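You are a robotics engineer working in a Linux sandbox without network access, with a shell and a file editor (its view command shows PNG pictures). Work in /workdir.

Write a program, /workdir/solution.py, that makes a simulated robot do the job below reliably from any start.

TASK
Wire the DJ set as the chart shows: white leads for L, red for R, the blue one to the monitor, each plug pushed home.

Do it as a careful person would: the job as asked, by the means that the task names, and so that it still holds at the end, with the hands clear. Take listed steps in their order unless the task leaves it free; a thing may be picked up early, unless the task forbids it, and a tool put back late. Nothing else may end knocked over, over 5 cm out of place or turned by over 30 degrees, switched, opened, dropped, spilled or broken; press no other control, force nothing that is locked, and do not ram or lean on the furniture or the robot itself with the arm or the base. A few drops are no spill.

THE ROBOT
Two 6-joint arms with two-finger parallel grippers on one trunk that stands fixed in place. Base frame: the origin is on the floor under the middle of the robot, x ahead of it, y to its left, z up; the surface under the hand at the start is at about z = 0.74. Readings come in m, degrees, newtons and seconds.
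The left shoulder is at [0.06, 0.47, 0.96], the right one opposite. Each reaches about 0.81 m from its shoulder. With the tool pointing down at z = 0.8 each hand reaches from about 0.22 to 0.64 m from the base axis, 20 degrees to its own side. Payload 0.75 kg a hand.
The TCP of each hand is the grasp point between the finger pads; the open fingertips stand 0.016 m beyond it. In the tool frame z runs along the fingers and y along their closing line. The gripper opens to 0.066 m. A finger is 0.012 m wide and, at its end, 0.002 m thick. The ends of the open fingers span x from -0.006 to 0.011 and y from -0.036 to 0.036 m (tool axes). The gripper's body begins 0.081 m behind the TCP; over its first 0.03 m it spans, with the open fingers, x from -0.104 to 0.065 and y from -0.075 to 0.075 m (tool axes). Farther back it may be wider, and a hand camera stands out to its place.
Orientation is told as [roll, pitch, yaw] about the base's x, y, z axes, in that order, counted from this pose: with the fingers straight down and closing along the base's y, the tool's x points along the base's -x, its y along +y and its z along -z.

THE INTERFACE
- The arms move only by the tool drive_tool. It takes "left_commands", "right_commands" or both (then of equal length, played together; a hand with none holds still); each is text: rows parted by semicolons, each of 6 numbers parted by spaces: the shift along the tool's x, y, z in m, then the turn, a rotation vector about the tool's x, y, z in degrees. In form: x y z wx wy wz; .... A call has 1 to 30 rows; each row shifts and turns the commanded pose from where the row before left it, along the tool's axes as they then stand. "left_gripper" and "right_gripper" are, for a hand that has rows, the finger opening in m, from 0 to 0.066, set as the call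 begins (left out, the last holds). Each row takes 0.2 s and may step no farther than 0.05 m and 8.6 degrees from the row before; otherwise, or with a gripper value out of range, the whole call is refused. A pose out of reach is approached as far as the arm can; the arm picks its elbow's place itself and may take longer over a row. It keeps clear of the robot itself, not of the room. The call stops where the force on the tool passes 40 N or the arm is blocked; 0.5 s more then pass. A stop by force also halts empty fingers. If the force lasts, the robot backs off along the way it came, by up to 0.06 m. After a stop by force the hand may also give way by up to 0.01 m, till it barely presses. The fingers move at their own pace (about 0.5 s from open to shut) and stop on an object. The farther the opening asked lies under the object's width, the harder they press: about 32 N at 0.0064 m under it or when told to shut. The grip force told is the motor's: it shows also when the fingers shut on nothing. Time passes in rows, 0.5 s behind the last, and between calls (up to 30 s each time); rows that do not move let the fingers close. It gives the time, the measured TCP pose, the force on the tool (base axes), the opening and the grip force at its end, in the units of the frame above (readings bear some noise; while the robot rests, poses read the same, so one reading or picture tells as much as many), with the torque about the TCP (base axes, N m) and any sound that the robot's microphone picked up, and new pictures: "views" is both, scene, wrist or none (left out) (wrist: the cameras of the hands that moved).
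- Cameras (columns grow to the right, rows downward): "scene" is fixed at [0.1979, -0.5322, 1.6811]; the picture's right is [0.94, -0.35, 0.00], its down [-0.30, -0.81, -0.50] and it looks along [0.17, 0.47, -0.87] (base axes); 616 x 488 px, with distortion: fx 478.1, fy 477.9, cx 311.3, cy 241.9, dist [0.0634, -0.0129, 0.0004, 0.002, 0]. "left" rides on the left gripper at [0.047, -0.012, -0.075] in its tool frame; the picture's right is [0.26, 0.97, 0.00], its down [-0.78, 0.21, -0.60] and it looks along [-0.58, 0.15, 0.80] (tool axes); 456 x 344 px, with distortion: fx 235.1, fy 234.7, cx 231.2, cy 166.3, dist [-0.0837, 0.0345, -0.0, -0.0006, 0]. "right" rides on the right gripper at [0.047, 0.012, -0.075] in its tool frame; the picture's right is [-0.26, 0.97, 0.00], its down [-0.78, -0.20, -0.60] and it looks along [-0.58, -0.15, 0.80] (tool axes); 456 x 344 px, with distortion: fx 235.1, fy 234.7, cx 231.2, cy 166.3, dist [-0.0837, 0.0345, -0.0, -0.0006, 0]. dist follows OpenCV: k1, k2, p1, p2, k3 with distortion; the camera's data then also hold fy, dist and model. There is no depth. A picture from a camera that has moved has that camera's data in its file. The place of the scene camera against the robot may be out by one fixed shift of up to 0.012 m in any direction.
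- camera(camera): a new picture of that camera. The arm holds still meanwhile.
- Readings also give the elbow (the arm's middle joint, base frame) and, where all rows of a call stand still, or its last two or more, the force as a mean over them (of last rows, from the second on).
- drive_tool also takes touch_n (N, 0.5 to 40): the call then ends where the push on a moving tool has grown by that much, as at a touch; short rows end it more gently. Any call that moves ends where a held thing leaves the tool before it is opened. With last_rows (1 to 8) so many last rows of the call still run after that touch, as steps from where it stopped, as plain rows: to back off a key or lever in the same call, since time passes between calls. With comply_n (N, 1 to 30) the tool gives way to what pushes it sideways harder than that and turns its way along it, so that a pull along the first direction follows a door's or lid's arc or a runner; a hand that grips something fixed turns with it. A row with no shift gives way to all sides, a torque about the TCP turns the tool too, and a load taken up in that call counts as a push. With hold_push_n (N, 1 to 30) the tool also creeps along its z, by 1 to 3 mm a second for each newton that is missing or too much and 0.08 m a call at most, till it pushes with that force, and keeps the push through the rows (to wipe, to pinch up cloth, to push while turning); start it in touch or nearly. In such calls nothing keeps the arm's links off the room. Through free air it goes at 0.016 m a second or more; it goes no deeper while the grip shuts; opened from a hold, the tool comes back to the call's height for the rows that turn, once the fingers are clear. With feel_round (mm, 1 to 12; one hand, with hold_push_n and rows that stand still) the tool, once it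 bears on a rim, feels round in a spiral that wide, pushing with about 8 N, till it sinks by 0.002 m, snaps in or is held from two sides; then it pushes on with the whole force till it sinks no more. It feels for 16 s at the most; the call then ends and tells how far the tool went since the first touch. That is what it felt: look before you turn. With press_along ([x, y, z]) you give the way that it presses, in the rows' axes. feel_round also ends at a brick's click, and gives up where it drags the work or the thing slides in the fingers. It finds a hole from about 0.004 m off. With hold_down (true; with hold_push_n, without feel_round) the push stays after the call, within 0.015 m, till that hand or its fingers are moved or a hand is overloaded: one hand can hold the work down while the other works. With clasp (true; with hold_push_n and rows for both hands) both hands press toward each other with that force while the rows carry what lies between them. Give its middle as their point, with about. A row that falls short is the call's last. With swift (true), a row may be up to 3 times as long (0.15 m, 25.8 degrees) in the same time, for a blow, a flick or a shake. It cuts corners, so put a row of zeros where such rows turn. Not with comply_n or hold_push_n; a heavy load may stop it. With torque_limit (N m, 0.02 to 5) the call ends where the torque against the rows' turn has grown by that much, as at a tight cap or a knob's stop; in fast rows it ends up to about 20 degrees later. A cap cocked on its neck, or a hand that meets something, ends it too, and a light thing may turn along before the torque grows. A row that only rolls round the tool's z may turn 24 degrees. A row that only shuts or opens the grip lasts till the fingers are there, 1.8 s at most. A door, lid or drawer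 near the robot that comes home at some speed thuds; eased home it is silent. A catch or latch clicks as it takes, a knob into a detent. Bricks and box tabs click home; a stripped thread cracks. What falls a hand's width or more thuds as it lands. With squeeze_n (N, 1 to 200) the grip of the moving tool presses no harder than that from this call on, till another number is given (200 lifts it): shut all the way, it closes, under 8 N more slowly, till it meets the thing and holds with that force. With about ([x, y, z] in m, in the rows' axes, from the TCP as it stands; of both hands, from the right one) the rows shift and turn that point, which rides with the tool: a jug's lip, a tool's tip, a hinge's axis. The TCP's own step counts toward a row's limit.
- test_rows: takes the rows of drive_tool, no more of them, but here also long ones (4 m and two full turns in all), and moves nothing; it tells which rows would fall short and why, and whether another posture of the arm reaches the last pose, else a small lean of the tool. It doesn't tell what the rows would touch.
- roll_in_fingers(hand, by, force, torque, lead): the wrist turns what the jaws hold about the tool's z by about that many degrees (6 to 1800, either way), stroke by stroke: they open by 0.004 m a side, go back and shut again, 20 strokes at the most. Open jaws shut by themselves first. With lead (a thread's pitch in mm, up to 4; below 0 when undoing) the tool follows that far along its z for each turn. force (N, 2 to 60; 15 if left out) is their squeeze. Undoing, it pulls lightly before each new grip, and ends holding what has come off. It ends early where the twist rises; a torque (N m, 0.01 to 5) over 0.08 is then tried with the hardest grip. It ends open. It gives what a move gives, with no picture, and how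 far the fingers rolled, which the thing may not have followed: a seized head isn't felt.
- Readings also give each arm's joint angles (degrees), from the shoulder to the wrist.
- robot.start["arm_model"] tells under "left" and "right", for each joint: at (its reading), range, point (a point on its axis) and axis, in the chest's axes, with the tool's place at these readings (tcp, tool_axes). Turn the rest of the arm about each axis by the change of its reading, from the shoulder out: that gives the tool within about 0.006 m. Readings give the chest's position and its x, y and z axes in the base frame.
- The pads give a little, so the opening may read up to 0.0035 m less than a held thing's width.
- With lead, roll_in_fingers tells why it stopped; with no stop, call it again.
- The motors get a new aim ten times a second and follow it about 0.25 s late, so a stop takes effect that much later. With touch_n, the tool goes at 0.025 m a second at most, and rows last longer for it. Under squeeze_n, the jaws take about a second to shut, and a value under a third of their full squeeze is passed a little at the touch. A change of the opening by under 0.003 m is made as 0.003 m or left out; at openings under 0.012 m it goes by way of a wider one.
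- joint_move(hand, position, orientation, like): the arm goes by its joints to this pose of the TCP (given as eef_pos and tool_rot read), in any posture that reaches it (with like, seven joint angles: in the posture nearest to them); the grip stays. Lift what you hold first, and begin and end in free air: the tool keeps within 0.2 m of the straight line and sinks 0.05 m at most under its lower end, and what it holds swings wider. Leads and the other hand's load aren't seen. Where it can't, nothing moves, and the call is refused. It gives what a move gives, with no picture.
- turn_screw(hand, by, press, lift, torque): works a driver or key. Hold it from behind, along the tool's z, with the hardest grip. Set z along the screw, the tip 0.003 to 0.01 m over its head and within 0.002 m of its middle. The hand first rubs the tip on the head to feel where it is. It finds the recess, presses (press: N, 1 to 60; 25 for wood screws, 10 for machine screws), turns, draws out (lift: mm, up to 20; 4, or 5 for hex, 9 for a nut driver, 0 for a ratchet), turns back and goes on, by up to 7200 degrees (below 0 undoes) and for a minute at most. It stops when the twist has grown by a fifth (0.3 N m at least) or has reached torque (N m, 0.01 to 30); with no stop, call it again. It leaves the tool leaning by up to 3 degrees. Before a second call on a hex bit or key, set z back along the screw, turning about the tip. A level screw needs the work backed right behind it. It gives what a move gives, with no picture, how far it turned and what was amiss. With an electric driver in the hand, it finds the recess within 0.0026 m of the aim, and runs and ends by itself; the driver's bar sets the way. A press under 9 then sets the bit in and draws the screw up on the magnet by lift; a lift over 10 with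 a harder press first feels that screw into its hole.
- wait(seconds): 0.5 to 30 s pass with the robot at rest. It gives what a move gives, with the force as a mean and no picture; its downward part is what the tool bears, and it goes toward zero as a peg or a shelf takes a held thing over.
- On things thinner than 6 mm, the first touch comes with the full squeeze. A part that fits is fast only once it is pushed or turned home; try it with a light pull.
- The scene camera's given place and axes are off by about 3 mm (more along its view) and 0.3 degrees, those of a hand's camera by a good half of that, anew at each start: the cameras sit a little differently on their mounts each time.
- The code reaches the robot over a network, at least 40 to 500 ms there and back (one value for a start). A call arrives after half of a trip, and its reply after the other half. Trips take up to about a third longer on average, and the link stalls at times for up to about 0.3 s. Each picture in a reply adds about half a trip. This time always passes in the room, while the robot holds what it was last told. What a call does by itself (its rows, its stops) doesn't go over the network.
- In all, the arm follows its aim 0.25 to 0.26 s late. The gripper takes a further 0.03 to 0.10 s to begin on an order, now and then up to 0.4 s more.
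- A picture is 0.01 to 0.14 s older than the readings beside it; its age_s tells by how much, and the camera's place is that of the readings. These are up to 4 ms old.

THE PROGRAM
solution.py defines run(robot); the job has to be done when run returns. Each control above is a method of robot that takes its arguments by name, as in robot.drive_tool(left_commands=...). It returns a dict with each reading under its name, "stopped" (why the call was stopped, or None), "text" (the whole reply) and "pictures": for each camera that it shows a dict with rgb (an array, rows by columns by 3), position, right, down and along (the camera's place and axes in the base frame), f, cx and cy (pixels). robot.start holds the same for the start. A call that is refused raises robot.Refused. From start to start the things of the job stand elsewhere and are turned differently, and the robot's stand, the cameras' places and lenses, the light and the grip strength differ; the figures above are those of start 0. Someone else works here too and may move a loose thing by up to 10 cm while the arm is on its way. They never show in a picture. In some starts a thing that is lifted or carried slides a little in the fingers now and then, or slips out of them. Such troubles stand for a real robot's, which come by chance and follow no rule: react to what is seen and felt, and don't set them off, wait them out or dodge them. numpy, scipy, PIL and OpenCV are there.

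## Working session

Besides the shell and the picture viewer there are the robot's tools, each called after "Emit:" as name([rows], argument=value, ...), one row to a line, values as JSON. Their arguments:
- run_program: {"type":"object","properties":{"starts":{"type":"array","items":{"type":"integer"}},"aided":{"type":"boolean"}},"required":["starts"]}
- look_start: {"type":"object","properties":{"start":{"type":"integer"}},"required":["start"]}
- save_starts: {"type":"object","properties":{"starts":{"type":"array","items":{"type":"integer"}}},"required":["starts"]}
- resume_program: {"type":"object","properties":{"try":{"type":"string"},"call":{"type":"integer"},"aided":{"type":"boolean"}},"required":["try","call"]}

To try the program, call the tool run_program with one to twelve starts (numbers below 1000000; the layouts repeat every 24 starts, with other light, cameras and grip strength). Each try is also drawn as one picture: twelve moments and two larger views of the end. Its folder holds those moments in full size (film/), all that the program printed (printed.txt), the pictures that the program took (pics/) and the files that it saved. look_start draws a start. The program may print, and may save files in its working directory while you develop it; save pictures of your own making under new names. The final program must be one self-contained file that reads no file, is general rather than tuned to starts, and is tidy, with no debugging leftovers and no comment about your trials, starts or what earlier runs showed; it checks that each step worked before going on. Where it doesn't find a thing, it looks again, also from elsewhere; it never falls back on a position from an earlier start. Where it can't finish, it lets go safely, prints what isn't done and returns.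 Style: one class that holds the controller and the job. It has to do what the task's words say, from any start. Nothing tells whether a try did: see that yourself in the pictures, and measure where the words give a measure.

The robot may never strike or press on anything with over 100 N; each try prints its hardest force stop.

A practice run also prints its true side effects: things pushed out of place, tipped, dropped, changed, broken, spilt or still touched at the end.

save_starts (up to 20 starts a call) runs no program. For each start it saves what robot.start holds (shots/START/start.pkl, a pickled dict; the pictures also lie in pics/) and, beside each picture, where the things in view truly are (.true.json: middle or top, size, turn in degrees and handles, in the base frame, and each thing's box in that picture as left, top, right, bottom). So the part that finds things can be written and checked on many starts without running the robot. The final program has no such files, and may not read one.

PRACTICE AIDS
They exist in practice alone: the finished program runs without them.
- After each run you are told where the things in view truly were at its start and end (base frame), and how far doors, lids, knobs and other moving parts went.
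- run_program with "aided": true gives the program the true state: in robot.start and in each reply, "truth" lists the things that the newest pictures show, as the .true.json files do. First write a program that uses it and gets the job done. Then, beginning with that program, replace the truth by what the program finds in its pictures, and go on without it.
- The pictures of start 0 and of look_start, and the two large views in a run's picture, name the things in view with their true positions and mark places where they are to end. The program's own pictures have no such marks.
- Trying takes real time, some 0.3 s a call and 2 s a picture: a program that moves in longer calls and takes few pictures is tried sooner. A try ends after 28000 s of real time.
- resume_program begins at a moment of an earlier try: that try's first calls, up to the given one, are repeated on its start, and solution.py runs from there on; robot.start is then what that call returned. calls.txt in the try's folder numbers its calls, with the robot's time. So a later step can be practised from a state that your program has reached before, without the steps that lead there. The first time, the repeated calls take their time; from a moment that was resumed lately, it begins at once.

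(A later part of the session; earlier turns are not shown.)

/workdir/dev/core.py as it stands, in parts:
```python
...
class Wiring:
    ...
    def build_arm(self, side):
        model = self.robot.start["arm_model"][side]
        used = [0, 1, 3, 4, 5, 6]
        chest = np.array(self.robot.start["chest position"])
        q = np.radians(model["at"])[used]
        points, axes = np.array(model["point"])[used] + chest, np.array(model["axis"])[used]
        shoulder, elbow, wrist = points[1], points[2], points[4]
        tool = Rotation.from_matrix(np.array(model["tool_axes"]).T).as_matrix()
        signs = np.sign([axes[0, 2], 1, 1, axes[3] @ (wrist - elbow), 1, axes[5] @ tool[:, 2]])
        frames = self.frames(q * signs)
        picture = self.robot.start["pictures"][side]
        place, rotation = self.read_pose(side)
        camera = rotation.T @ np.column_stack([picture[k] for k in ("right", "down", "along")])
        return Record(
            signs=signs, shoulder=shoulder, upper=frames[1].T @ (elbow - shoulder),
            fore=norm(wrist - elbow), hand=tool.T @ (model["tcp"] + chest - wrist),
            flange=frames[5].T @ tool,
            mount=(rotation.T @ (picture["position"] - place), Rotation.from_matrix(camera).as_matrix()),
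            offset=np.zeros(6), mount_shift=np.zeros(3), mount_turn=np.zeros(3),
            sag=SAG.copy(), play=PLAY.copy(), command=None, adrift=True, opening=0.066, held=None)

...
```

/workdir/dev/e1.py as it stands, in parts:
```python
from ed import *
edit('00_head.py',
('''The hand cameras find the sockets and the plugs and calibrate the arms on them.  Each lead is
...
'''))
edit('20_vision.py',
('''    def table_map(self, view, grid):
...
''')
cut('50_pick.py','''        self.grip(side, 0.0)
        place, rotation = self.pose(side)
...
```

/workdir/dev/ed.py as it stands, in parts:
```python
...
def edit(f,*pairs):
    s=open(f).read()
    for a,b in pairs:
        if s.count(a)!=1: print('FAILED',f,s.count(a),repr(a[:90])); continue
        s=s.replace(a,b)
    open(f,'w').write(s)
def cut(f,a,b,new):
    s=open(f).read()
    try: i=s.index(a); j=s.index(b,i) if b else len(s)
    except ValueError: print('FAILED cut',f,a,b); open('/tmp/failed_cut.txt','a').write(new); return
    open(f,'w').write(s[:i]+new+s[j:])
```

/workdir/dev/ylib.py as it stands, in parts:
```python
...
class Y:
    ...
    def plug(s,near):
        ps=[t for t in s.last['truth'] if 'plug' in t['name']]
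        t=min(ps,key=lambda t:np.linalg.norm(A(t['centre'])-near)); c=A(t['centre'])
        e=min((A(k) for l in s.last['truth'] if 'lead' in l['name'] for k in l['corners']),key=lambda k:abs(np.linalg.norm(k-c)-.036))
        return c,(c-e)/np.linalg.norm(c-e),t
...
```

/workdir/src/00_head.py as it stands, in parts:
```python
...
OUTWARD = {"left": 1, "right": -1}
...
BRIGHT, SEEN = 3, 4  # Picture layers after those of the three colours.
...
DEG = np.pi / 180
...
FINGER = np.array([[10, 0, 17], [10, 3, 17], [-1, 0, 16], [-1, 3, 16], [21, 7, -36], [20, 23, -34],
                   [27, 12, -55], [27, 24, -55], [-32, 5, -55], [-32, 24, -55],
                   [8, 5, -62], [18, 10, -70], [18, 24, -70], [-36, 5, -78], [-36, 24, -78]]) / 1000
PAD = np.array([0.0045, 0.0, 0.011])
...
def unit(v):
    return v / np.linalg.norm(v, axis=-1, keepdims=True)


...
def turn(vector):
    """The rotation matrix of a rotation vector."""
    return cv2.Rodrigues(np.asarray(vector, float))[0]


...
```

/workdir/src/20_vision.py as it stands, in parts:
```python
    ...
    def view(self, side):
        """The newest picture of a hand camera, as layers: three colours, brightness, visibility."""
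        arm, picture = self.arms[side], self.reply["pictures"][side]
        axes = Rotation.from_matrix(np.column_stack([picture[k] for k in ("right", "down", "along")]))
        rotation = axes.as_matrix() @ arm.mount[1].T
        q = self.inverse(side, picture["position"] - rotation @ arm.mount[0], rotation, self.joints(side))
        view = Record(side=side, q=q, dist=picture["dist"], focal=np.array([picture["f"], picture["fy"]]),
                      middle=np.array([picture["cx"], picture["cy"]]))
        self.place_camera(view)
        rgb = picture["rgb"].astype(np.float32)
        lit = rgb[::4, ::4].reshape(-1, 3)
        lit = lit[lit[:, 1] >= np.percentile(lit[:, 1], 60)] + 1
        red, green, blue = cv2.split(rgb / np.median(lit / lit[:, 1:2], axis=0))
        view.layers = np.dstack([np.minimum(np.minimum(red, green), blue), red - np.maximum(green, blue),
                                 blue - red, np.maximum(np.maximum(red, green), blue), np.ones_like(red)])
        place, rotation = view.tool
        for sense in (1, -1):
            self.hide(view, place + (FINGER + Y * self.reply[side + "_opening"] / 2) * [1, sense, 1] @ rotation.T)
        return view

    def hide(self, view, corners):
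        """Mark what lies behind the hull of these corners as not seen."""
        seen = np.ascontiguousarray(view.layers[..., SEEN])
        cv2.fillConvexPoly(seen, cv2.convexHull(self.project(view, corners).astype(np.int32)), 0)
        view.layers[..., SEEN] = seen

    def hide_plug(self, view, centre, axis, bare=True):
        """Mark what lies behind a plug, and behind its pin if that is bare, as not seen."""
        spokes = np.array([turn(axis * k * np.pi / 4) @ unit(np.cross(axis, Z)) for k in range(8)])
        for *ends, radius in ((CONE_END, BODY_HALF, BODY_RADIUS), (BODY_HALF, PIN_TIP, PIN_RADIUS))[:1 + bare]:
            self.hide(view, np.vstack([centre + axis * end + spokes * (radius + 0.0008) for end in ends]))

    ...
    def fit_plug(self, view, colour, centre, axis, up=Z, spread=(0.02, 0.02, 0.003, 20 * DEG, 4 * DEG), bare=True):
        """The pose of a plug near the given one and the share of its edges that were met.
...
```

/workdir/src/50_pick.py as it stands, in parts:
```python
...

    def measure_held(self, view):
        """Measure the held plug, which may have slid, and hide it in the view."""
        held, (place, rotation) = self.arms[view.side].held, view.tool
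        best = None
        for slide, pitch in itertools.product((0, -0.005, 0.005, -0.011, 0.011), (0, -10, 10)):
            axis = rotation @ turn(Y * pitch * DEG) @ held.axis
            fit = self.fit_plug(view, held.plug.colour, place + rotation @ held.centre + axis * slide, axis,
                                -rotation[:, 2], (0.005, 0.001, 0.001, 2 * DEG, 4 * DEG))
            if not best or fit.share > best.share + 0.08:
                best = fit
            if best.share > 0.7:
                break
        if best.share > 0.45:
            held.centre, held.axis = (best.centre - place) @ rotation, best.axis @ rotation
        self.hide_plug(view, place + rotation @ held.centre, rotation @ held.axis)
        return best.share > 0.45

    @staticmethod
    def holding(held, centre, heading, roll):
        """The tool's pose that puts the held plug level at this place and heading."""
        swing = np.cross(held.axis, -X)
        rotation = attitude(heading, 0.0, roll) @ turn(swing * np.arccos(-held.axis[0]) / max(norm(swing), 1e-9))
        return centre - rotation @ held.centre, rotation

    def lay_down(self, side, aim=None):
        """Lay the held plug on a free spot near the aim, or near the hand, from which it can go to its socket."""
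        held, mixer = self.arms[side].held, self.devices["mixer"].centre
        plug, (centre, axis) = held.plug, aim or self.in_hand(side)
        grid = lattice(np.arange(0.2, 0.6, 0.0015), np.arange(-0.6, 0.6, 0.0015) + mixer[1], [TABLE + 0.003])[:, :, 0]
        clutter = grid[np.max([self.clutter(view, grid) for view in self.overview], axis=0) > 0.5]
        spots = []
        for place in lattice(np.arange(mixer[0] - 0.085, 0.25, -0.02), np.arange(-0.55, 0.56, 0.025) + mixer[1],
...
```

```bash
cd /workdir/src; cat 60_insert.py 70_job.py; cat ../dev/tail_trace.py
```

```text
    # ---- Plugging in ----

    def at_socket(self, held, name, gap, roll):
        """The tool's pose that holds a plug on a socket's axis, with this gap between tip and face."""
        mouth, inward = self.socket(name)
        return self.holding(held, mouth - inward * (gap + PIN_TIP), heading_of(inward), roll)

    def plan_push(self, side, held, name):
        """The easiest roll for pushing a held plug home."""
        options = [Record(roll=roll * DEG, cost=abs(roll) / 160,
                          poses=[self.at_socket(held, name, gap, roll * DEG) for gap in (HOME, 0.025)])
                   for roll in range(-35, 36, 7)]
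        state, self.state[name] = self.state[name], "empty"
        best = self.easiest(side, options, 0.02)
        self.state[name] = state
        return best

    @staticmethod
    def usual_hold(tilt, along=GRIP_AT):
        """How a plug lies in fingers that have this tilt to it."""
        axis = np.array([-np.cos(tilt), 0.0, np.sin(tilt)])
        return Record(centre=PAD - axis * along, axis=axis)

    def tip_offset(self, side, name):
        """The gap between the held plug's tip and a socket's face, and the tip's miss of its axis."""
        (centre, axis), (mouth, inward) = self.in_hand(side), self.socket(name)
        offset = centre + axis * PIN_TIP - mouth
        return -offset @ inward, offset - inward * (offset @ inward)

    def line_up(self, side, name):
        """Bring the held plug's tip before a socket, by sight; the roll that was chosen.

        The first looks are from a little aside, so that the ring shows between the fingers.
        """
        held, device = self.arms[side].held, self.devices[SOCKETS[name].device]
        place, rotation = self.at_socket(held, name, 0.07, self.plan_push(side, held, name).roll)
        self.travel(side, place + rotation @ Y * -0.011 * OUTWARD[side], rotation, look=True)
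        views = [self.view(side)]
        self.measure_held(views[0])
        if not (self.search(name, views, 0.016, [device.heading]) and self.refine(name, views)):
            device.lost = True
            raise RuntimeError("the socket %s is not seen" % name)
        plan = self.plan_push(side, held, name)
        if plan.ease < -1.85:
            raise RuntimeError("this grip does not reach %s" % name)
        for gap, aside in ((0.03, 0.007), (0.012, 0.0)):
            place, rotation = self.at_socket(held, name, gap, plan.roll)
            place = place + rotation @ (np.cross(Y, held.axis) * 0.7 - Y * OUTWARD[side]) * aside
            self.move({side: [(place - level(device.heading) * 0.008, rotation), (place, rotation)]}, 0.008, look=True)
            views.append(self.view(side))
            self.measure_held(views[-1])
            if not self.refine(name, views):
                raise RuntimeError("the socket %s was lost from sight" % name)
        return plan.roll

    def push(self, side, name, roll, force, wiggle):
        """Push along a socket's axis: each joint is bent by just the share of the force that it bears."""
        arm, inward = self.arms[side], self.socket(name)[1]
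        place, rotation = self.at_socket(arm.held, name, self.tip_offset(side, name)[0] - 0.004, roll)
        q, load = self.solve(side, place, rotation), force * (inward - 0.03 * Z)
        jacobian = self.forward(side, q + arm.offset, True)
        bend = jacobian.T @ np.r_[load, np.cross(rotation @ arm.held.centre, load)] / STIFFNESS
        sliding = np.clip(np.linalg.solve(jacobian, np.r_[inward, 0, 0, 0]) / 0.5, -1, 1)
        sag, play = self.slack(side, q)
        command = q + sag + play * sliding + bend
        circle = [command + np.linalg.solve(jacobian, np.r_[turn(inward * k * 60 * DEG) @ Z * 0.007, 0, 0, 0])
                  for k in range(7 * wiggle)]
        self.send({side: [(arm.command + command) / 2, command] + circle + [command] * (1 + wiggle)})

    def press(self, side, name, roll, goal, force, most):
        """Push on, harder and with a wiggle when the plug sticks; the force that got its gap under goal, or None."""
        gap, stuck = self.tip_offset(side, name)[0], False
        while gap > goal:
            if force > most or self.snapped or self.reply["stopped"] or self.reply[side + "_opening"] < 0.002:
                return None
            self.push(side, name, roll, force, int(stuck and force >= 12))
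            before, gap = gap, self.tip_offset(side, name)[0]
            force, stuck = force + 4 * (before - gap < 0.0015), before - gap < 0.0006
        return force

    def ease_off(self, side, **options):
        q = self.joints(side)
        self.send({side: list(np.linspace(self.arms[side].command, q + self.slack(side, q)[0], 3)[1:])}, **options)

    def enter(self, side, name, roll):
        """Put the pin into the hole before it; False if it only meets the face.

        Pictures tell a socket's direction better than its distance, so a touch corrects the latter.
        """
        held, device = self.arms[side].held, self.devices[SOCKETS[name].device]
        self.snapped = False
        for aside, up in ((0, 0), (0, 0), (0, 2), (0, -4), (2, 2), (-4, 0)):
            device.centre += (level(device.heading + np.pi / 2) * aside + Z * up) / 1000
            for gaps in ([0.005], [0.012, 0.005], [0.012, 0.005]):
                self.move({side: [self.at_socket(held, name, gap, roll) for gap in gaps]}, 0.003)
                if norm(self.tip_offset(side, name)[1]) < 0.001:
                    break
            self.feel(side, [self.at_socket(held, name, -0.003, roll)], 0.002)
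            if self.press(side, name, roll, -0.009, 0, 4) is not None:
                return True
            touch = self.tip_offset(side, name)[0] + 0.001
            self.move({side: [self.at_socket(held, name, touch + 0.012, roll)]}, 0.005, look=True)
            view = self.view(side)
            self.measure_held(view)
            sight = self.socket(name)[0] - view.place
            device.centre -= sight * touch / (sight @ level(device.heading))
        return False

    def push_home(self, side, name, roll):
        """Push the held plug until it snaps or slides in the fingers, and follow a device that gives way."""
        held, device = self.arms[side].held, self.devices[SOCKETS[name].device]
        stood, lay, force = device.centre.copy(), held.centre, 0
        for _ in range(8):
            force = self.press(side, name, roll, HOME - 0.004, force, 32)
            self.ease_off(side, look=True)
            if not self.measure_held(self.view(side)):
                break
            beyond = HOME - self.tip_offset(side, name)[0]
            if beyond > 0.003:
                device.centre += level(device.heading) * (beyond + 0.004 * (not self.snapped))
            if self.snapped or force is None or norm(held.centre - lay) > 0.008 or norm(device.centre - stood) > 0.05:
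                break
        device.lost |= norm(device.centre - stood) > 0.005

    def plug_in(self, side, name):
        """Plug the held plug into a socket and let go of it."""
        for _ in range(2):
            roll = self.line_up(side, name)
            if self.enter(side, name, roll):
                self.push_home(side, name, roll)
                if self.snapped or self.tip_offset(side, name)[0] < -0.015 or self.reply[side + "_opening"] < 0.01:
                    self.state[name] = "home" if self.snapped else "in"
                    return self.release(side)
                self.move({side: [self.at_socket(self.arms[side].held, name, 0.03, roll)]}, 0.005)
                break
        self.devices[SOCKETS[name].device].lost = True
        raise RuntimeError("the pin did not go into %s" % name)

    # ---- Checking ----

    def inspect(self, name, view):
        """The gap of the plug that a view shows in a socket, or None."""
        (mouth, inward), colour = self.socket(name), SOCKETS[name].colour
        fits = [self.fit_plug(view, colour, mouth - inward * (gap + PIN_TIP), inward, Z,
                              (0.005, 0.003, 0.001, 3 * DEG, 2 * DEG), False) for gap in HOME + np.arange(-1, 5) * 0.005]
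        plug = max(fits, key=lambda fit: fit.share)
        if plug.share < 0.5:
            return None
        self.hide_plug(view, plug.centre, plug.axis, False)
        if not self.refine(name, [view], 0.001):
            return None
        lines = np.column_stack([inward, unit(plug.centre - view.place)])
        return np.linalg.lstsq(lines, self.socket(name)[0] - view.place, rcond=None)[0][0] - PIN_TIP

    def check(self, name):
        """Look how a plug sits in its socket, and push it home from behind unless it is."""
        self.checks[name] += 1
        plug = self.plugs[name]
        holds = [self.usual_hold(degrees * DEG, SHOVE_AT) for degrees in (20, 28, 36)]
        plan, held = max(((self.plan_push(side, held, name), held) for held in holds for side in SIDES),
                         key=lambda pair: pair[0].ease)
        side, inward, gap = plan.side, self.socket(name)[1], None
        for back, aside, up in ((0.015, 0.0, 0.04), (0.0, 0.012, 0.07), (0.04, -0.012, 0.04)):
            place, rotation = self.at_socket(held, name, HOME + back, plan.roll)
            self.travel(side, place + np.cross(Z, inward) * aside + Z * up, rotation, opening=0.05, look=True)
            gap = self.inspect(name, self.view(side))
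            if gap is not None:
                break
            if self.search(name, [self.view(side)], 0.01, [heading_of(inward)]):
                self.state[name], plug.seen = "empty", False
                plug.centre, plug.axis = np.r_[(self.socket(name)[0] - inward * 0.05)[:2], TABLE + BODY_RADIUS], inward
                raise RuntimeError("the plug has come out of %s" % name)
        if self.state[name] == "home" and (gap is None or gap < HOME + 0.003):
            self.state[name] = "checked"
            return
        gap = HOME + 0.012 if gap is None else gap
        place, rotation = self.at_socket(held, name, gap, plan.roll)
        self.move({side: [(place + Z * 0.03, rotation)]}, 0.015, opening=0.024)
        self.feel(side, [(place + Z * 0.01, rotation), (place, rotation)], 0.005)
        self.grip(side, 0.0)
        self.arms[side].held, held.plug, self.snapped = held, plug, False
        self.press(side, name, plan.roll, HOME - 0.016, 0, 30)
        self.ease_off(side)
        self.state[name] = "home" if self.snapped or gap < HOME + 0.002 else "in"
        self.release(side)

    # ---- The job ----

    def prepare(self):
        """Calibrate the arms, find the devices and the plugs and choose a socket for each plug."""
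        views = self.tour(CALIBRATION_TOUR)
        for stations in SURVEYS:
            self.overview = self.tour(stations)
            views += self.overview
            if self.calibrate(views):
                self.note(views)
                self.find_devices(views)
                if not all(plug.seen for plug in self.loose()):
                    self.survey(True)
                for colour in COLOURS:
                    self.pair_up(colour)
                return True
        raise RuntimeError("the row of devices was not found")

    def plan(self, plug, name):
        """The arm and tilt with which a plug is most easily both taken and pushed home."""
        plans = []
        for side, degrees in itertools.product(SIDES, (12, 18, 24, 30, 36)):
            grasp = self.plan_grasp(side, plug, [degrees * DEG], 20)
            if grasp.ease > 0:
                grasp.ease = min(grasp.ease, self.plan_push(side, self.usual_hold(grasp.tilt), name).ease)
                grasp.ease *= 1 - abs(degrees - 22) / 80 if grasp.ease > 0 else 1
            plans.append(grasp)
        return max(plans, key=lambda plan: plan.ease)

    def to_draw(self, plug):
        """Whether this is the outer plug of a loose lead that has yet to be drawn out to its side."""
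        socket, middle = SOCKETS[plug.socket], self.devices["mixer"].centre[1]
        return (socket.device != "mixer" and self.state[MATE[plug.socket]] == "empty" and plug.tries < 4
                and (plug.centre[1] - middle) * np.sign(socket.along) < (0.38 if plug.laid else 0.47))

    def urgency(self, plug):
        """Leads are drawn out from the nearest on, the mixer is wired from the farthest, the rest from the nearest."""
        if self.to_draw(plug):
            return 3 - plug.centre[0]
        inner = SOCKETS[plug.socket].device == "mixer"
        return (1 + plug.centre[0] if inner else 1 - plug.centre[0]) - 0.4 * (plug.tries // 3)

    def take(self, plug, liked=None):
        """Pick a plug up in any way, with the liked arm if that can; the arm's side."""
        grasps = [self.plan_grasp(side, plug, np.array([0, 10, 20, 30, 40]) * DEG, 35) for side in SIDES]
        grasp = max(grasps, key=lambda g: g.ease + (g.side == liked))
        if grasp.ease < -1.9:
            raise RuntimeError("a %s plug is out of reach" % plug.colour)
        self.pick(grasp.side, plug, grasp.tilt, 35)
        return grasp.side

    def draw_out(self, plug):
        """Draw a lead along its line by its outer plug, as far as suits taking the other plug to the mixer."""
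        mate, middle = self.plugs[MATE[plug.socket]], self.devices["mixer"].centre[1]
        outward = np.sign(SOCKETS[plug.socket].along)
        line = Y * outward if mate.centre is None else unit(plug.centre - mate.centre + Y * outward * 0.2)

        def end(reach):
            return plug.centre + line * (middle + outward * reach - plug.centre[1]) / line[1]

        def worth(reach):
            follower = Record(centre=end(reach) - line * LEAD_SPAN, axis=-line)
            return np.clip(self.plan(follower, mate.socket).ease, -0.2, 0.6) + reach

        aim = end(max((0.55, 0.5, 0.45), key=worth)), line
        self.lay_down(self.take(plug, "left" if outward > 0 else "right"), aim)

    def connect(self, plug):
        """Take a plug to its socket or, if that is awkward from where it lies, to a better place."""
        plan = self.plan(plug, plug.socket)
        if plan.ease < (0 if plug.laid else 0.4):
            return self.lay_down(self.take(plug))
        self.pick(plan.side, plug, plan.tilt, 20)
        if self.plan_push(plan.side, self.arms[plan.side].held, plug.socket).ease < -1.8:
            return self.lay_down(plan.side)
        self.plug_in(plan.side, plug.socket)

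    def next_plug(self, loose):
        """Look round and return the most urgent of these plugs that is seen."""
        self.find_devices([])
        for thorough in (False, True):
            if thorough or any(plug.tries for plug in self.plugs.values()):
                self.survey(thorough)
            if any(plug.seen for plug in loose):
                return max((plug for plug in loose if plug.seen), key=self.urgency)
        for plug in loose:
            plug.tries += 4
        raise RuntimeError("no plug is found to go on with")

    def step(self):
        """Do the next piece of the job; False if none is left."""
        unsure = [name for name, state in self.state.items() if state in ("in", "home") and self.checks[name] < 4]
        urgent = [name for name in unsure if self.state[name] == "in"]
        loose = [plug for plug in self.loose() if plug.tries < 12]
        if urgent or unsure and not loose:
            self.check((urgent or unsure)[0])
        elif loose:
            plug = self.next_plug(loose)
            action = self.draw_out if self.to_draw(plug) else self.connect
            plug.tries += 1
            action(plug)
        return bool(unsure or loose)

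    def let_go(self):
        """Lay down whatever is held, or note where it fell, and steady an arm that was stopped."""
        for side, arm in self.arms.items():
            if arm.held and self.reply[side + "_opening"] < 0.004:
                centre, axis = self.in_hand(side)
                plug, arm.held = arm.held.plug, None
                plug.centre, plug.axis, plug.seen = np.r_[centre[:2], TABLE + BODY_RADIUS], axis, False
            if arm.adrift:
                place, rotation = self.pose(side)
                if place[2] < 0.86:
                    self.move({side: [(place + Z * 0.04 - X * 0.02, rotation)]}, 0.012)
                self.anchor(side)
            if arm.held:
                self.lay_down(side)

    def withdraw(self):
        self.tour(SURVEYS[0][:1])
        return True

    def attempt(self, action):
        """The result of an action begun with free hands, or None after a setback."""
        try:
            self.let_go()
            return action()
        except (RuntimeError, self.robot.Refused) as setback:
            print("Setback:", setback)
            return None

    def wire(self):
        """Do the job, take the hands away and print what isn't done."""
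        if self.attempt(self.prepare) or self.attempt(self.prepare):
            for _ in range(120):
                if self.attempt(self.step) is False:
                    break
        if not any(self.attempt(self.withdraw) for _ in range(3)):
            for side in SIDES:
                self.grip(side, 0.03)
        undone = [name for name, state in self.state.items() if state not in ("home", "checked")]
        print("Not done: " + ", ".join(undone) if undone else "All plugs are home.")


def run(robot):
    Wiring(robot).wire()


# ======== development tracer (not part of the program) ========
import copy, inspect as _inspect, pickle, time, traceback, os
_LOG = open('log.txt', 'w', buffering=1); _REC = open('rec.pkl', 'wb'); _W = [None]; _N = [0]
np.set_printoptions(suppress=True, linewidth=250, precision=1)
def _say(*a): print(*a, file=_LOG)
def _mm(v): return np.round(np.asarray(v, float) * 1000, 1)
def _light(w):
    return copy.deepcopy(dict(arms=w.arms, devices=w.devices, state=w.state, plugs=w.plugs, checks=w.checks))
def _pack(r):
    r = dict(r); r['pictures'] = {k: {**p, 'rgb': cv2.imencode('.png', p['rgb'], [cv2.IMWRITE_PNG_COMPRESSION, 1])[1]} for k, p in r.get('pictures', {}).items()}
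    return r
class _Proxy:
    def __init__(s, robot):
        s._r = robot; s.start = robot.start; s.Refused = robot.Refused
        pickle.dump((0, 'start', None, _pack(robot.start), None), _REC)
    def __getattr__(s, name):
        def call(**kw):
            st = [f.function for f in _inspect.stack(0)[1:] if f.function in vars(Wiring) and f.function not in ('send', 'wire', 'connect', 'attempt', 'step', 'next_plug', 'plug_in', 'press')][::-1]
            r = getattr(s._r, name)(**kw); _N[0] += 1
            hs = [h for h in SIDES if h + '_commands' in kw] or [kw.get('hand', kw.get('camera', 'left'))]
            _say(f"#{_N[0]} t{r.get('clock')} {'>'.join(st)}", *[f"{h[0]}{_mm(r[h+'_eef_pos'])} F{np.round(r[h+'_wrist_force']).astype(int)} o{r[h+'_opening']*1000:.1f}" for h in hs if h + '_eef_pos' in r],
                 'PIC' * bool(r.get('pictures')), 'HEARD ' + str(r['heard']) if r.get('heard') else '', 'STOP ' + r['stopped'][:170] if r.get('stopped') else '',
                 *[l[:200] for l in r['text'].split('\n') if (':' not in l[:45] or 'short' in l and 'stopped' not in l) and 'joints allow' not in l])
            pickle.dump((_N[0], '>'.join(st), kw, _pack(r), _light(_W[0])), _REC); _REC.flush()
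            return r
        return call
def _wrap(name, after):
    f = getattr(Wiring, name)
    def g(self, *a, **k):
        out = f(self, *a, **k)
        try: after(self, out, *a, **k)
        except Exception: _say('trace error', name, traceback.format_exc(limit=1))
        return out
    setattr(Wiring, name, g)
def _moved(w, out, goals, *a, **k):
    for h, poses in goals.items():
        p, R = w.pose(h); e = p - poses[-1][0]; r = turn_of(R @ poses[-1][1].T) / DEG
        if norm(e) > .004 or norm(r) > 1.5 or os.environ.get('ALLERR'): _say('     err', h[0], _mm(e), r, 'sag', w.arms[h].sag / DEG, 'play', w.arms[h].play / DEG)
_wrap('move', _moved)
_wrap('calibrate', lambda w, o, v: _say('  CAL', o, *[w.arms[h].offset / DEG for h in SIDES], *[_mm(w.arms[h].mount_shift) for h in SIDES], _mm(w.devices['mixer'].centre) if w.devices else ''))
_AB = dict(zip(SOCKETS, 'MON aL aR 1L 1R BOO mL mR 2L 2R bL bR pL pR'.split()))
def _pl(p): return _AB[p.socket] + (f":{p.centre[0]*1000:.0f},{p.centre[1]*1000:.0f},{heading_of(p.axis)/DEG:.0f}" if p.centre is not None else '') + '?' * (not p.seen)
_wrap('note', lambda w, o, v, c=COLOURS: _say('  NOTE', ' '.join(_pl(p) for p in w.loose() if p.colour in c)))
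_wrap('prepare', lambda w, o: _say('== PAIRS', ' '.join(_pl(p) for p in w.loose()), 'mixer', _mm(w.devices['mixer'].centre)))
_wrap('next_plug', lambda w, p, l: _say('== NEXT #%d' % _N[0], _pl(p), 'draw' if w.to_draw(p) else 'ease %.2f' % w.plan(p, p.socket).ease, 'missing', *[_pl(q) for q in l if not q.seen]))
_wrap('follow', lambda w, o, p: _say('== LAID', _pl(p), 'mate', _pl(w.plugs[MATE[p.socket]])))
_wrap('free_spot', lambda w, o, *a: _say('  spot', _mm(o[:2]), o[2]))
def _held(w, o, v):
    h = w.arms[v.side].held; _say('  held', o, _mm(h.centre), 'tilt %.1f yaw %.1f' % (np.arctan2(h.axis[2], -h.axis[0]) / DEG, h.axis[1] / DEG), 'tip', _mm(h.centre + h.axis * PIN_TIP), 'share %.2f' % _W[1])
_wrap('measure_held', _held)
_W.append(0); _W.append(0)
def _fp(w, o, *a, **k): _W[1] = o.share
_wrap('fit_plug', _fp)
def _fr(w, o, *a, **k): _W[2] = o.share
_wrap('fit_ring', _fr)
_wrap('refine', lambda w, o, n, v, *a: _say('  ring', n, o, _mm(w.socket(n)[0]), '%.1f' % (heading_of(w.socket(n)[1]) / DEG), 'share %.2f' % _W[2], len(v)))
def _tip(w, o, side, name, *a):
    if w.arms[side].held:
        g, m = w.tip_offset(side, name); _say('  tip gap', _mm(g), 'miss', _mm(m), *(['force', str(a[1]) + '~' * a[2]] if len(a) > 1 else ['->', o]))
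for _n in ('line_up', 'enter', 'push', 'push_home'): _wrap(_n, _tip)
_wrap('plug_in', lambda w, o, s, n: _say('== RESULT', n, w.state[n], 'device', _mm(w.devices[SOCKETS[n].device].centre)))
_wrap('locate', lambda w, o, n, v: _say('  locate', n, o, _mm(w.socket(n)[0]), '%.0f' % (heading_of(w.socket(n)[1]) / DEG)))
_wrap('inspect', lambda w, o, n, v: _say('== INSPECT', n, w.state[n], 'gap', None if o is None else _mm(o)))
_print = print
def print(*a, **k):
    if not k: _print('!! #%d' % _N[0], *a, file=_LOG)
    if k or a[0] != 'Setback:': _print(*a, **k)
    if a and a[0] == 'Setback:':
        _N.append(0)
        if len(_N) > _LIMIT: raise _Stop()
class _Stop(BaseException): pass
_LIMIT = 10
def run(robot):
    w = _W[0] = Wiring(_Proxy(robot))
    try: w.wire()
    except _Stop: _print('stopped', sum(v in ('home', 'checked') for v in w.state.values()), 'home')
    except Exception:
        _say(traceback.format_exc()); raise
    _say('== END', w.state)
    try: w.let_go(); w.tour(SURVEYS[0])
    except Exception: pass
```

```bash
cd /workdir/dev; cat t16.py hold_data.py rec.py ed.py; ls; ls /workdir /workdir/runs* 2>/dev/null | head -50
```

```text
from rec import *
import copy,sys
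H=pickle.load(open('holds.pkl','rb')); rows=[]; mid={}
for run,h,start,seq in H:
    if len(seq)<4: continue
    w=Wiring(Record(start=unpack(start))); held=copy.deepcopy(seq[0].state['arms'][h].held); tips=[]; er=[]
    init=held.centre+held.axis*PIN_TIP,np.arctan2(held.axis[2],-held.axis[0])/DEG
    for s in seq:
        vars(w).update(copy.deepcopy(s.state)); w.reply=unpack(s.r); w.arms[h].held=held; w.arms[h].midway=mid.get((run,h),[])
        ok=w.measure_held(w.view(h)); mid[(run,h)]=w.arms[h].midway
        tips.append(np.r_[(held.centre+held.axis*PIN_TIP)*1000,np.arctan2(held.axis[2],-held.axis[0])/DEG,ok])
        c,ax=w.in_hand(h); T=[t for t in s.r['truth'] if 'plug' in t['name'] and norm(t['centre']-c-ax*.0095)<.009]
        if T:
            E=min((np.array(k) for t in s.r['truth'] if 'lead' in t['name'] for k in t['corners']),key=lambda k:norm(k-T[0]['centre']+ax*.036))
            tax=unit(T[0]['centre']-E)
            if tax@ax>.9: er.append((np.arcsin(ax[2])-np.arcsin(tax[2]))/DEG)
    t=np.array(tips); rows.append((run,h,seq[0].n,held.plug.colour,np.ptp(t[1:,:4],axis=0),t[:,4].mean(),np.mean(er) if er else np.nan,t[-1,:4]-np.r_[init[0]*1000,init[1]]))
for c in COLOURS:
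    A=np.array([np.r_[r[4],r[5],r[6]] for r in rows if r[3]==c]); I=np.array([r[7] for r in rows if r[3]==c])
    print(c,len(A),'range tip xyz,pitch: mean',A[:,:4].mean(0),'max',A[:,:4].max(0),'ok %.2f'%A[:,4].mean(),'pitch err %.1f±%.1f'%(np.nanmean(A[:,5]),np.nanstd(A[:,5])),'vs initial',I.mean(0),I.std(0))
for r in rows:
    if r[4][:3].max()>1.6 or r[5]<1 or abs(r[6])>4: print('  ',r[0][9:],*r[1:6],'%.1f'%r[6],r[7])
from rec import *
import glob,sys,copy
out=[]
for d in sorted(glob.glob('/workdir/runs/%s*'%sys.argv[1])):
    run=d.split('/')[-1]
    R=recs(run,lambda n,st,r: r.get('pictures') and (st.endswith('lift>move') or 'line_up' in st))
    cur=None
    for n in sorted(R)[1:]:
        h=list(R[n].r['pictures'])[0]; held=R[n].state['arms'][h].held
        if not held: continue
        if 'lift' in R[n].st: cur=[]; out.append((run,h,R[0].r,cur))
        if cur is not None and len(cur)<4: cur.append(R[n])
pickle.dump(out,open('holds.pkl','wb')); print(len(out))
from dbg import *
def recs(run,want=None):
    f=open(f'/workdir/runs/{run}/rec.pkl','rb'); out={}
    while True:
        try: n,st,kw,r,state=pickle.load(f)
        except Exception: break
        if n==0 or want is None or want(n,st,r): out[n]=Record(n=n,st=st,kw=kw,r=r,state=state)
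    return out
def unpack(r): return {**r,'pictures':{k:{**p,'rgb':cv2.imdecode(p['rgb'],-1)} for k,p in r.get('pictures',{}).items()}}
def at(R,n):
    import copy
    w=Wiring(Record(start=unpack(R[0].r))); w.reply=unpack(R[n].r); vars(w).update(copy.deepcopy(R[n].state))
    if 'left_eef_pos' not in w.reply: w.reply={**R[max(k for k in R if k<n and 'left_eef_pos' in R[k].r)].r,**w.reply}
    return w
def rgb(w,h): return w.reply['pictures'][h]['rgb']
import os
os.chdir('/workdir/src')
def edit(f,*pairs):
    s=open(f).read()
    for a,b in pairs:
        if s.count(a)!=1: print('FAILED',f,s.count(a),repr(a[:90])); continue
        s=s.replace(a,b)
    open(f,'w').write(s)
def cut(f,a,b,new):
    s=open(f).read()
    try: i=s.index(a); j=s.index(b,i) if b else len(s)
    except ValueError: print('FAILED cut',f,a,b); open('/tmp/failed_cut.txt','a').write(new); return
    open(f,'w').write(s[:i]+new+s[j:])
F0.pkl
F1.pkl
F12.pkl
F18.pkl
__pycache__
a1.py
a10.py
a11.py
a2.py
a3.py
a4.py
a5.py
a6.py
a7.py
a8.py
a9.py
al.npy
al.py
ba0.py
build.py
cal11.pkl
cal12.pkl
cal16.pkl
cal18.pkl
cal19.pkl
cal2.pkl
cal23.pkl
cal3.pkl
cal6.pkl
cal8.pkl
core.py
core_old.py
dbg.py
e1.py
ed.py
feat0.py
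fm.py
hold_data.py
holds.pkl
hv.py
ins.py
kin.py
lag.npy
lg.py
lib.py
m1.py
mont.py
ov.py
pairs.py
plot.py
rec.py
src_013
src_014
t1.py
t10.py
t11.py
t12.py
t13.py
t14.py
t15.py
t16.py
t2.py
t3.py
t4.py
t5.py
t6.py
t7.py
t8.py
t9.py
tail_survey.py
tail_trace.py
top.py
xlib.py
ylib.py
/workdir:
dev
pics
runs
shots
solution.py
src
src_old
start0
v

/workdir/runs:
003_start12
004_start0
005_start0
005_start1
005_start12
005_start18
006_start0
006_start3
007_start0
008_start0
009_start0
010_start0
011_start11
011_start12
011_start16
011_start18
011_start19
011_start2
011_start23
011_start3
011_start6
011_start8
012_start0
013_start0
013_start1
013_start2
013_start5
014_start0
014_start11
014_start12
014_start2
014_start23
014_start5
015_start0
015_start11
015_start12
015_start18
015_start2
```

```bash
cd /workdir/dev; python3 - <<'E'
from ed import *
edit('00_head.py',("[-32, 5, -55]","[-32, 9, -55]"),("[-36, 5, -78]","[-36, 10, -78]"))
E
python3 build.py tail_trace.py; OMP_NUM_THREADS=1 python3 t16.py; cat hv.py
```

```text
white 54 range tip xyz,pitch: mean [1.31 0.5  0.99 1.65] max [16.41  2.99  7.36 13.51] ok 1.00 pitch err -0.5±2.2 vs initial [-0.04  0.08 -0.9  -1.37] [2.49 1.16 2.92 4.28]
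red 44 range tip xyz,pitch: mean [0.45 0.25 0.7  0.71] max [1.21 0.55 1.47 1.4 ] ok 1.00 pitch err 0.3±1.6 vs initial [ 0.03  0.17 -1.7  -1.39] [0.98 0.7  1.13 1.02]
blue 16 range tip xyz,pitch: mean [0.62 0.38 0.8  0.95] max [1.98 0.93 3.53 3.41] ok 1.00 pitch err 0.4±0.7 vs initial [-0.08 -0.06 -1.76 -1.38] [1.04 0.73 1.52 1.67]
   0 right 116 white [1.94 0.64 4.5  5.89] 1.0 0.6 [ -1.94   0.73  -7.87 -10.32]
   0 left 378 blue [1.44 0.84 3.53 2.1 ] 1.0 -0.2 [ 0.79  1.58 -3.76 -1.92]
   11 left 471 red [0.62 0.2  0.5  1.08] 1.0 -7.1 [ 0.6   0.64 -0.69 -0.15]
   11 right 727 white [ 9.62  2.12  3.22 10.35] 1.0 nan [10.83 -4.37 11.48 20.61]
   11 right 785 white [0.55 2.99 0.88 0.96] 1.0 nan [ -3.22  -4.    -8.16 -10.92]
   11 right 869 white [16.41  2.53  7.36 13.51] 0.75 nan [-5.08 -2.59  2.98  3.14]
   12 left 146 white [1.19 0.82 2.39 2.58] 1.0 0.0 [-0.53 -1.13 -3.15 -3.39]
   12 left 189 white [ 7.36  0.47  6.44 10.86] 1.0 -1.6 [ 7.71 -0.18  5.67 10.24]
   12 right 354 white [0.75 0.74 1.81 1.78] 1.0 nan [-3.61  0.72 -8.63 -9.97]
   12 right 534 white [ 7.26  0.77  5.52 10.38] 1.0 nan [-0.17  0.43 -1.07 -2.05]
   18 left 467 white [0.34 0.34 0.21 0.52] 1.0 -12.4 [ 0.02  0.4  -0.04 -0.47]
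   2 left 306 blue [1.98 0.62 2.08 3.41] 1.0 -0.1 [1.85 0.32 0.62 2.38]
   23 right 617 white [7.18 1.71 0.9  4.31] 1.0 -0.9 [-7.67  0.21  0.9  -4.56]
# hv.py RUN:n,n… : wrist pictures with the held plug's model and the sockets as known after that call
from rec import *
import sys
ims=[]; zoom='z' in sys.argv
for arg in [a for a in sys.argv[1:] if ':' in a]:
    run,ns=arg.split(':'); ns=[int(n) for n in ns.split(',')]
    R=recs(run,lambda n,st,r: n in ns or n-1 in ns)
    for n in ns:
      for h in R[n].r['pictures']:
        w=at(R,n); vars(w).update(R[n+1].state); v=w.view(h); k=2 if zoom else 1
        im=canvas(v,rgb(w,h),k); held=w.arms[h].held or R[n].state['arms'][h].held
        if held:
            p,r=v.tool; dplug(im,v,Record(centre=p+r@held.centre,axis=r@held.axis,colour=held.plug.colour),k,0)
        for s in SOCKETS:
            mo,i=w.socket(s)
            if norm(mo-v.place)<.3: dring(im,v,Record(centre=mo,heading=heading_of(i),colour=SOCKETS[s].colour),k,0)
        im=im[::-1,::-1].copy()
        if zoom: im=im[120:464,228:684].copy()
        cv2.putText(im,f'{run[9:]} #{n}',(5,335),0,.6,(0,255,255)); ims.append(im)
sheet(ims,'a.png',4 if len(ims)>6 else 3 if len(ims)>4 else 2,False)
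```

```bash
cd /workdir/dev; OMP_NUM_THREADS=1 python3 hv.py 015_start11:727,785,869 015_start12:189,354 015_start0:116 z
```

```text
(no output)
```

View /workdir/v/a.png

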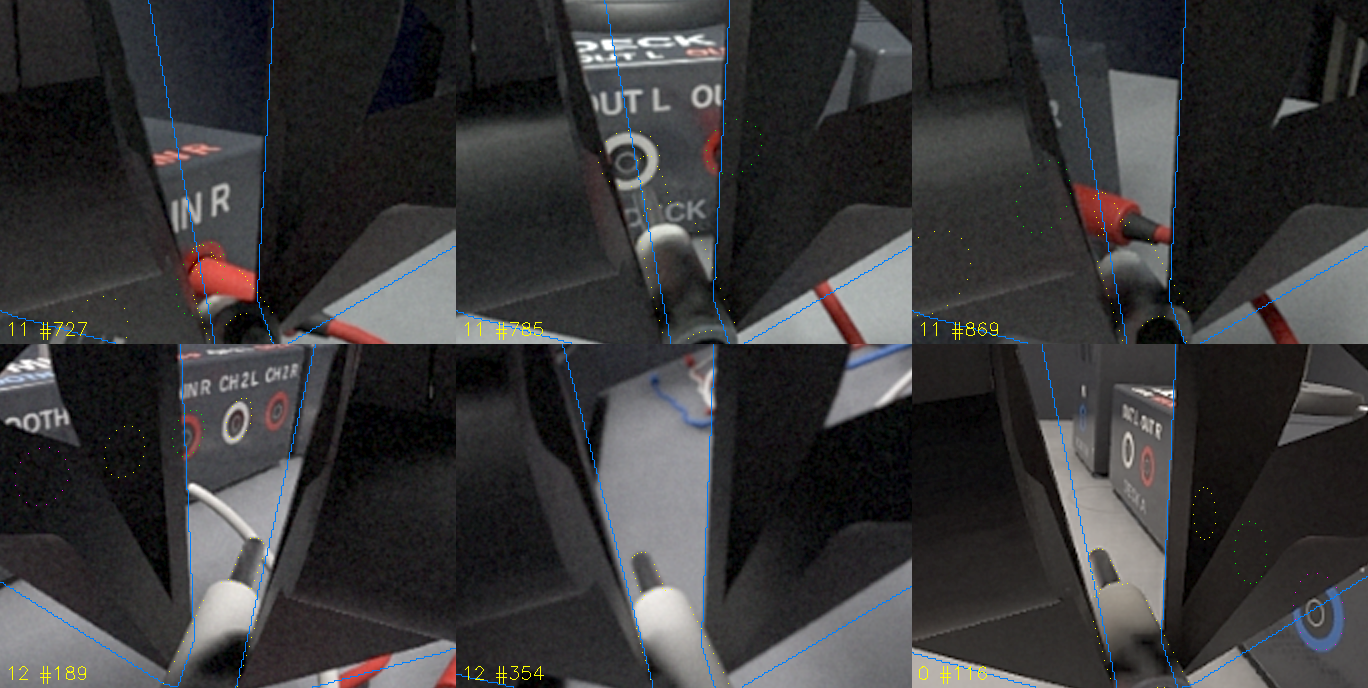

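```bash
cd /workdir/dev; python3 - <<'E'
from ed import *
edit('20_vision.py',("""        place, rotation = view.tool
        for sense in (1, -1):
            self.hide(view, place + (FINGER + Y * self.reply[side + "_opening"] / 2) * [1, sense, 1] @ rotation.T)
        return view
""","""        for sense in (1, -1):
            self.hide_finger(view, sense)
        return view
"""),("""    def hide_plug(self""","""    def hide_finger(self, view, sense):
        place, rotation = view.tool
        self.hide(view, place + (FINGER + Y * self.reply[view.side + "_opening"] / 2) * [1, sense, 1] @ rotation.T)

    def hide_plug(self"""))
edit('00_head.py',("opening=0.066, held=None)","opening=0.066, held=None, midway=[])"))
cut('50_pick.py','    def measure_held','    @staticmethod\n    def holding','''    def measure_held(self, view):
        """Measure the held plug, which may have slid or pitched, and hide it in the view.

        Across the pads all plugs of a hand lie alike, and only the camera's own finger covers them.
        """
        arm, (place, rotation) = self.arms[view.side], view.tool
        held, soft = arm.held, Record(**vars(view))
        soft.layers = cv2.GaussianBlur(view.layers, (0, 0), BLUR)
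        soft.layers[..., SEEN] = 1
        self.hide_finger(soft, -OUTWARD[view.side])
        centre = held.centre * [1, 0, 1] + Y * np.median(arm.midway or [0.0])
        spread = (0.005, 0.001 / (1 + len(arm.midway[:9])), UP, 0.02 * DEG, PITCH * DEG)
        best = None
        for slide, pitch in sorted(itertools.product((0, -0.005, 0.005, -0.011, 0.011), (0, -10, 10)),
                                   key=lambda start: abs(start[0]) + abs(start[1]) / 2000):
            axis = rotation @ turn(Y * pitch * DEG) @ unit(held.axis * [1, 0, 1])
            fit = self.fit_plug(soft, held.plug.colour, place + rotation @ centre + axis * slide, axis,
                                -rotation[:, 2], spread)
            if not best or fit.share > best.share + BETTER:
                best = fit
            if best.share > GOOD:
                break
        if best.share > 0.45:
            held.centre, held.axis = (best.centre - place) @ rotation, best.axis @ rotation
        if best.share > 0.7:
            arm.midway.append(held.centre[1])
        self.hide_plug(view, place + rotation @ held.centre, rotation @ held.axis)
        self.last = best
        return best.share > 0.45

''')
E
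python3 build.py; cat dbg.py | head -20; python3 - <<'E'
s=open('/workdir/dev/t16.py').read()
s=s.replace("import copy,sys\n","import copy,sys,core\nvars(core).update(dict(BLUR=1.2,UP=.001,PITCH=4,BETTER=.08,GOOD=.7)); vars(core).update(eval('dict(%s)'%(sys.argv[1] if len(sys.argv)>1 else '')))\n")
s=s.replace("/DEG,ok])","/DEG,ok,w.last.share])").replace("t[-1,:4]-np.r_[init[0]*1000,init[1]]))","t[-1,:4]-np.r_[init[0]*1000,init[1]],t[:,5]*100))").replace("'%.1f'%r[6],r[7])","'%.1f'%r[6],r[7],r[8].astype(int))")
s=s.replace("I.mean(0),I.std(0))","I.mean(0),I.std(0),'share',np.percentile([r[8] for r in rows if r[3]==c],[0,5,50]))")
open('/workdir/dev/t16.py','w').write(s)
E
OMP_NUM_THREADS=1 python3 t16.py
```

```text
FAILED 00_head.py 0 'opening=0.066, held=None)'
from core import *
import pickle,time
np.set_printoptions(suppress=True,linewidth=220,precision=2)
BGR=dict(white=(0,255,255),red=(0,255,0),blue=(255,0,255))
def canvas(view,rgb,k=2,gamma=.7):
    im=cv2.resize(np.ascontiguousarray(rgb[...,::-1]),None,fx=k,fy=k,interpolation=cv2.INTER_CUBIC)
    im=(255*(im/255)**gamma).astype(np.uint8)
    cs,_=cv2.findContours(cv2.resize((view.layers[...,SEEN]>.5).astype(np.uint8),None,fx=k,fy=k),cv2.RETR_LIST,cv2.CHAIN_APPROX_SIMPLE)
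    cv2.drawContours(im,cs,-1,(255,128,0),1); return im
def dots(im,view,P,col,k=2,r=0):
    for u in Wiring.project(view,np.atleast_2d(P)): cv2.circle(im,(int(round((u[0]+.5)*k-.5)),int(round((u[1]+.5)*k-.5))),r,col,-1)
def dplug(im,view,p,k=2,r=1): dots(im,view,Wiring.plug_outline(p.centre,p.axis,view.place,p.colour)[0],BGR[p.colour],k,r)
def dring(im,view,g,k=2,r=1):
    a=np.arange(16)*np.pi/8; dots(im,view,g.centre+RING_OUTER*(np.outer(np.cos(a),level(g.heading+np.pi/2))+np.outer(np.sin(a),Z)),BGR[g.colour],k,r)
def sheet(ims,f,cols,flip=True):
    ims=[np.ascontiguousarray(i[::-1,::-1]) if flip else i for i in ims]
    while len(ims)%cols: ims.append(ims[0]*0)
    cv2.imwrite('/workdir/v/'+f,np.vstack([np.hstack(ims[i:i+cols]) for i in range(0,len(ims),cols)]))
def true_plugs(log):
    T={}
white 54 range tip xyz,pitch: mean [0.89 0.07 1.21 1.49] max [6.99 0.33 9.01 9.48] ok 0.96 pitch err 0.1±2.2 vs initial [-0.36  0.32  0.41 -1.19] [2.71 0.51 3.54 4.43] share [37.14 47.28 63.44]
red 44 range tip xyz,pitch: mean [0.43 0.03 0.65 0.72] max [1.28 0.15 2.26 2.56] ok 1.00 pitch err 0.7±2.6 vs initial [-0.17  0.27 -1.67 -1.58] [1.29 0.48 1.74 1.84] share [46.67 60.73 76.67]
blue 16 range tip xyz,pitch: mean [0.51 0.03 0.63 0.62] max [0.92 0.2  2.7  2.41] ok 1.00 pitch err 0.2±0.7 vs initial [ 0.11  0.18 -1.6  -1.05] [1.34 0.35 2.3  1.38] share [55.56 61.9  74.46]
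   0 right 116 white [1.92 0.03 4.14 5.67] 1.0 0.2 [-1.52  0.64 -7.47 -9.6 ] [60 72 58 54]
   0 right 177 red [1.28 0.03 2.26 2.56] 1.0 3.5 [-1.68  0.31 -4.65 -6.07] [58 76 78 81]
   11 right 266 white [2.33 0.09 3.51 4.28] 1.0 -0.8 [2.53 0.89 4.19 3.69] [55 66 52 61]
   11 left 415 blue [0.92 0.01 2.7  2.41] 1.0 -1.3 [-1.65  0.65 -4.49 -5.4 ] [79 76 75 79]
   11 left 471 red [0.43 0.   0.58 0.9 ] 1.0 -7.4 [ 0.42  0.65 -0.6  -0.36] [82 72 78 76]
   11 right 643 white [2.53 0.03 7.16 6.23] 0.75 0.7 [-0.72  0.83  2.76 -2.52] [44 45 58 63]
   11 right 727 white [6.99 0.05 9.01 9.48] 1.0 8.8 [14.64  0.8  19.91 25.9 ] [51 54 60 66]
   11 right 869 white [0. 0. 0. 0.] 0.25 nan [-1.8   0.79  4.55  4.34] [48 38 38 37]
   12 left 189 white [4.05 0.33 4.64 6.75] 1.0 -0.9 [ 4.93 -0.29  3.67  6.52] [85 55 57 55]
   12 right 354 white [4.82 0.33 4.42 7.04] 1.0 nan [ 2.45 -0.49 -3.5  -0.18] [70 47 51 48]
   12 right 534 white [1.05 0.06 1.02 3.45] 0.75 nan [-4.19 -0.71  2.64 -4.04] [44 57 62 73]
   18 left 116 white [1.47 0.27 2.28 3.15] 1.0 0.4 [-0.94  0.1  -1.99 -3.23] [55 58 60 51]
   18 left 467 white [1.71 0.03 0.53 2.36] 1.0 -7.5 [-2.83  0.53  1.46 -2.96] [69 51 57 64]
   2 left 561 white [0.35 0.03 0.29 0.17] 1.0 -4.6 [ 0.1  -0.14  0.69 -0.29] [62 64 60 66]
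   2 right 637 white [1.69 0.   0.8  1.97] 1.0 0.9 [-3.82  1.26  1.41 -3.47] [66 61 63 71]
   23 left 188 white [0.4  0.02 0.54 0.25] 0.5 -1.0 [-0.95  0.2  -0.62 -2.6 ] [44 61 53 42]
   23 right 617 white [0.46 0.04 1.42 1.72] 0.75 0.4 [-2.1   0.01  0.34 -3.4 ] [44 60 80 69]
   3 left 132 white [1.23 0.07 2.57 2.81] 1.0 -0.8 [ 1.08 -0.53  2.18  0.9 ] [54 63 56 58]
   3 right 558 white [1.37 0.01 2.15 2.81] 1.0 1.0 [-1.33  0.13 -0.77 -2.2 ] [64 58 58 54]
   5 right 201 red [0.86 0.11 1.51 1.88] 1.0 11.4 [ -4.12   0.33  -7.68 -10.79] [46 55 65 71]
```

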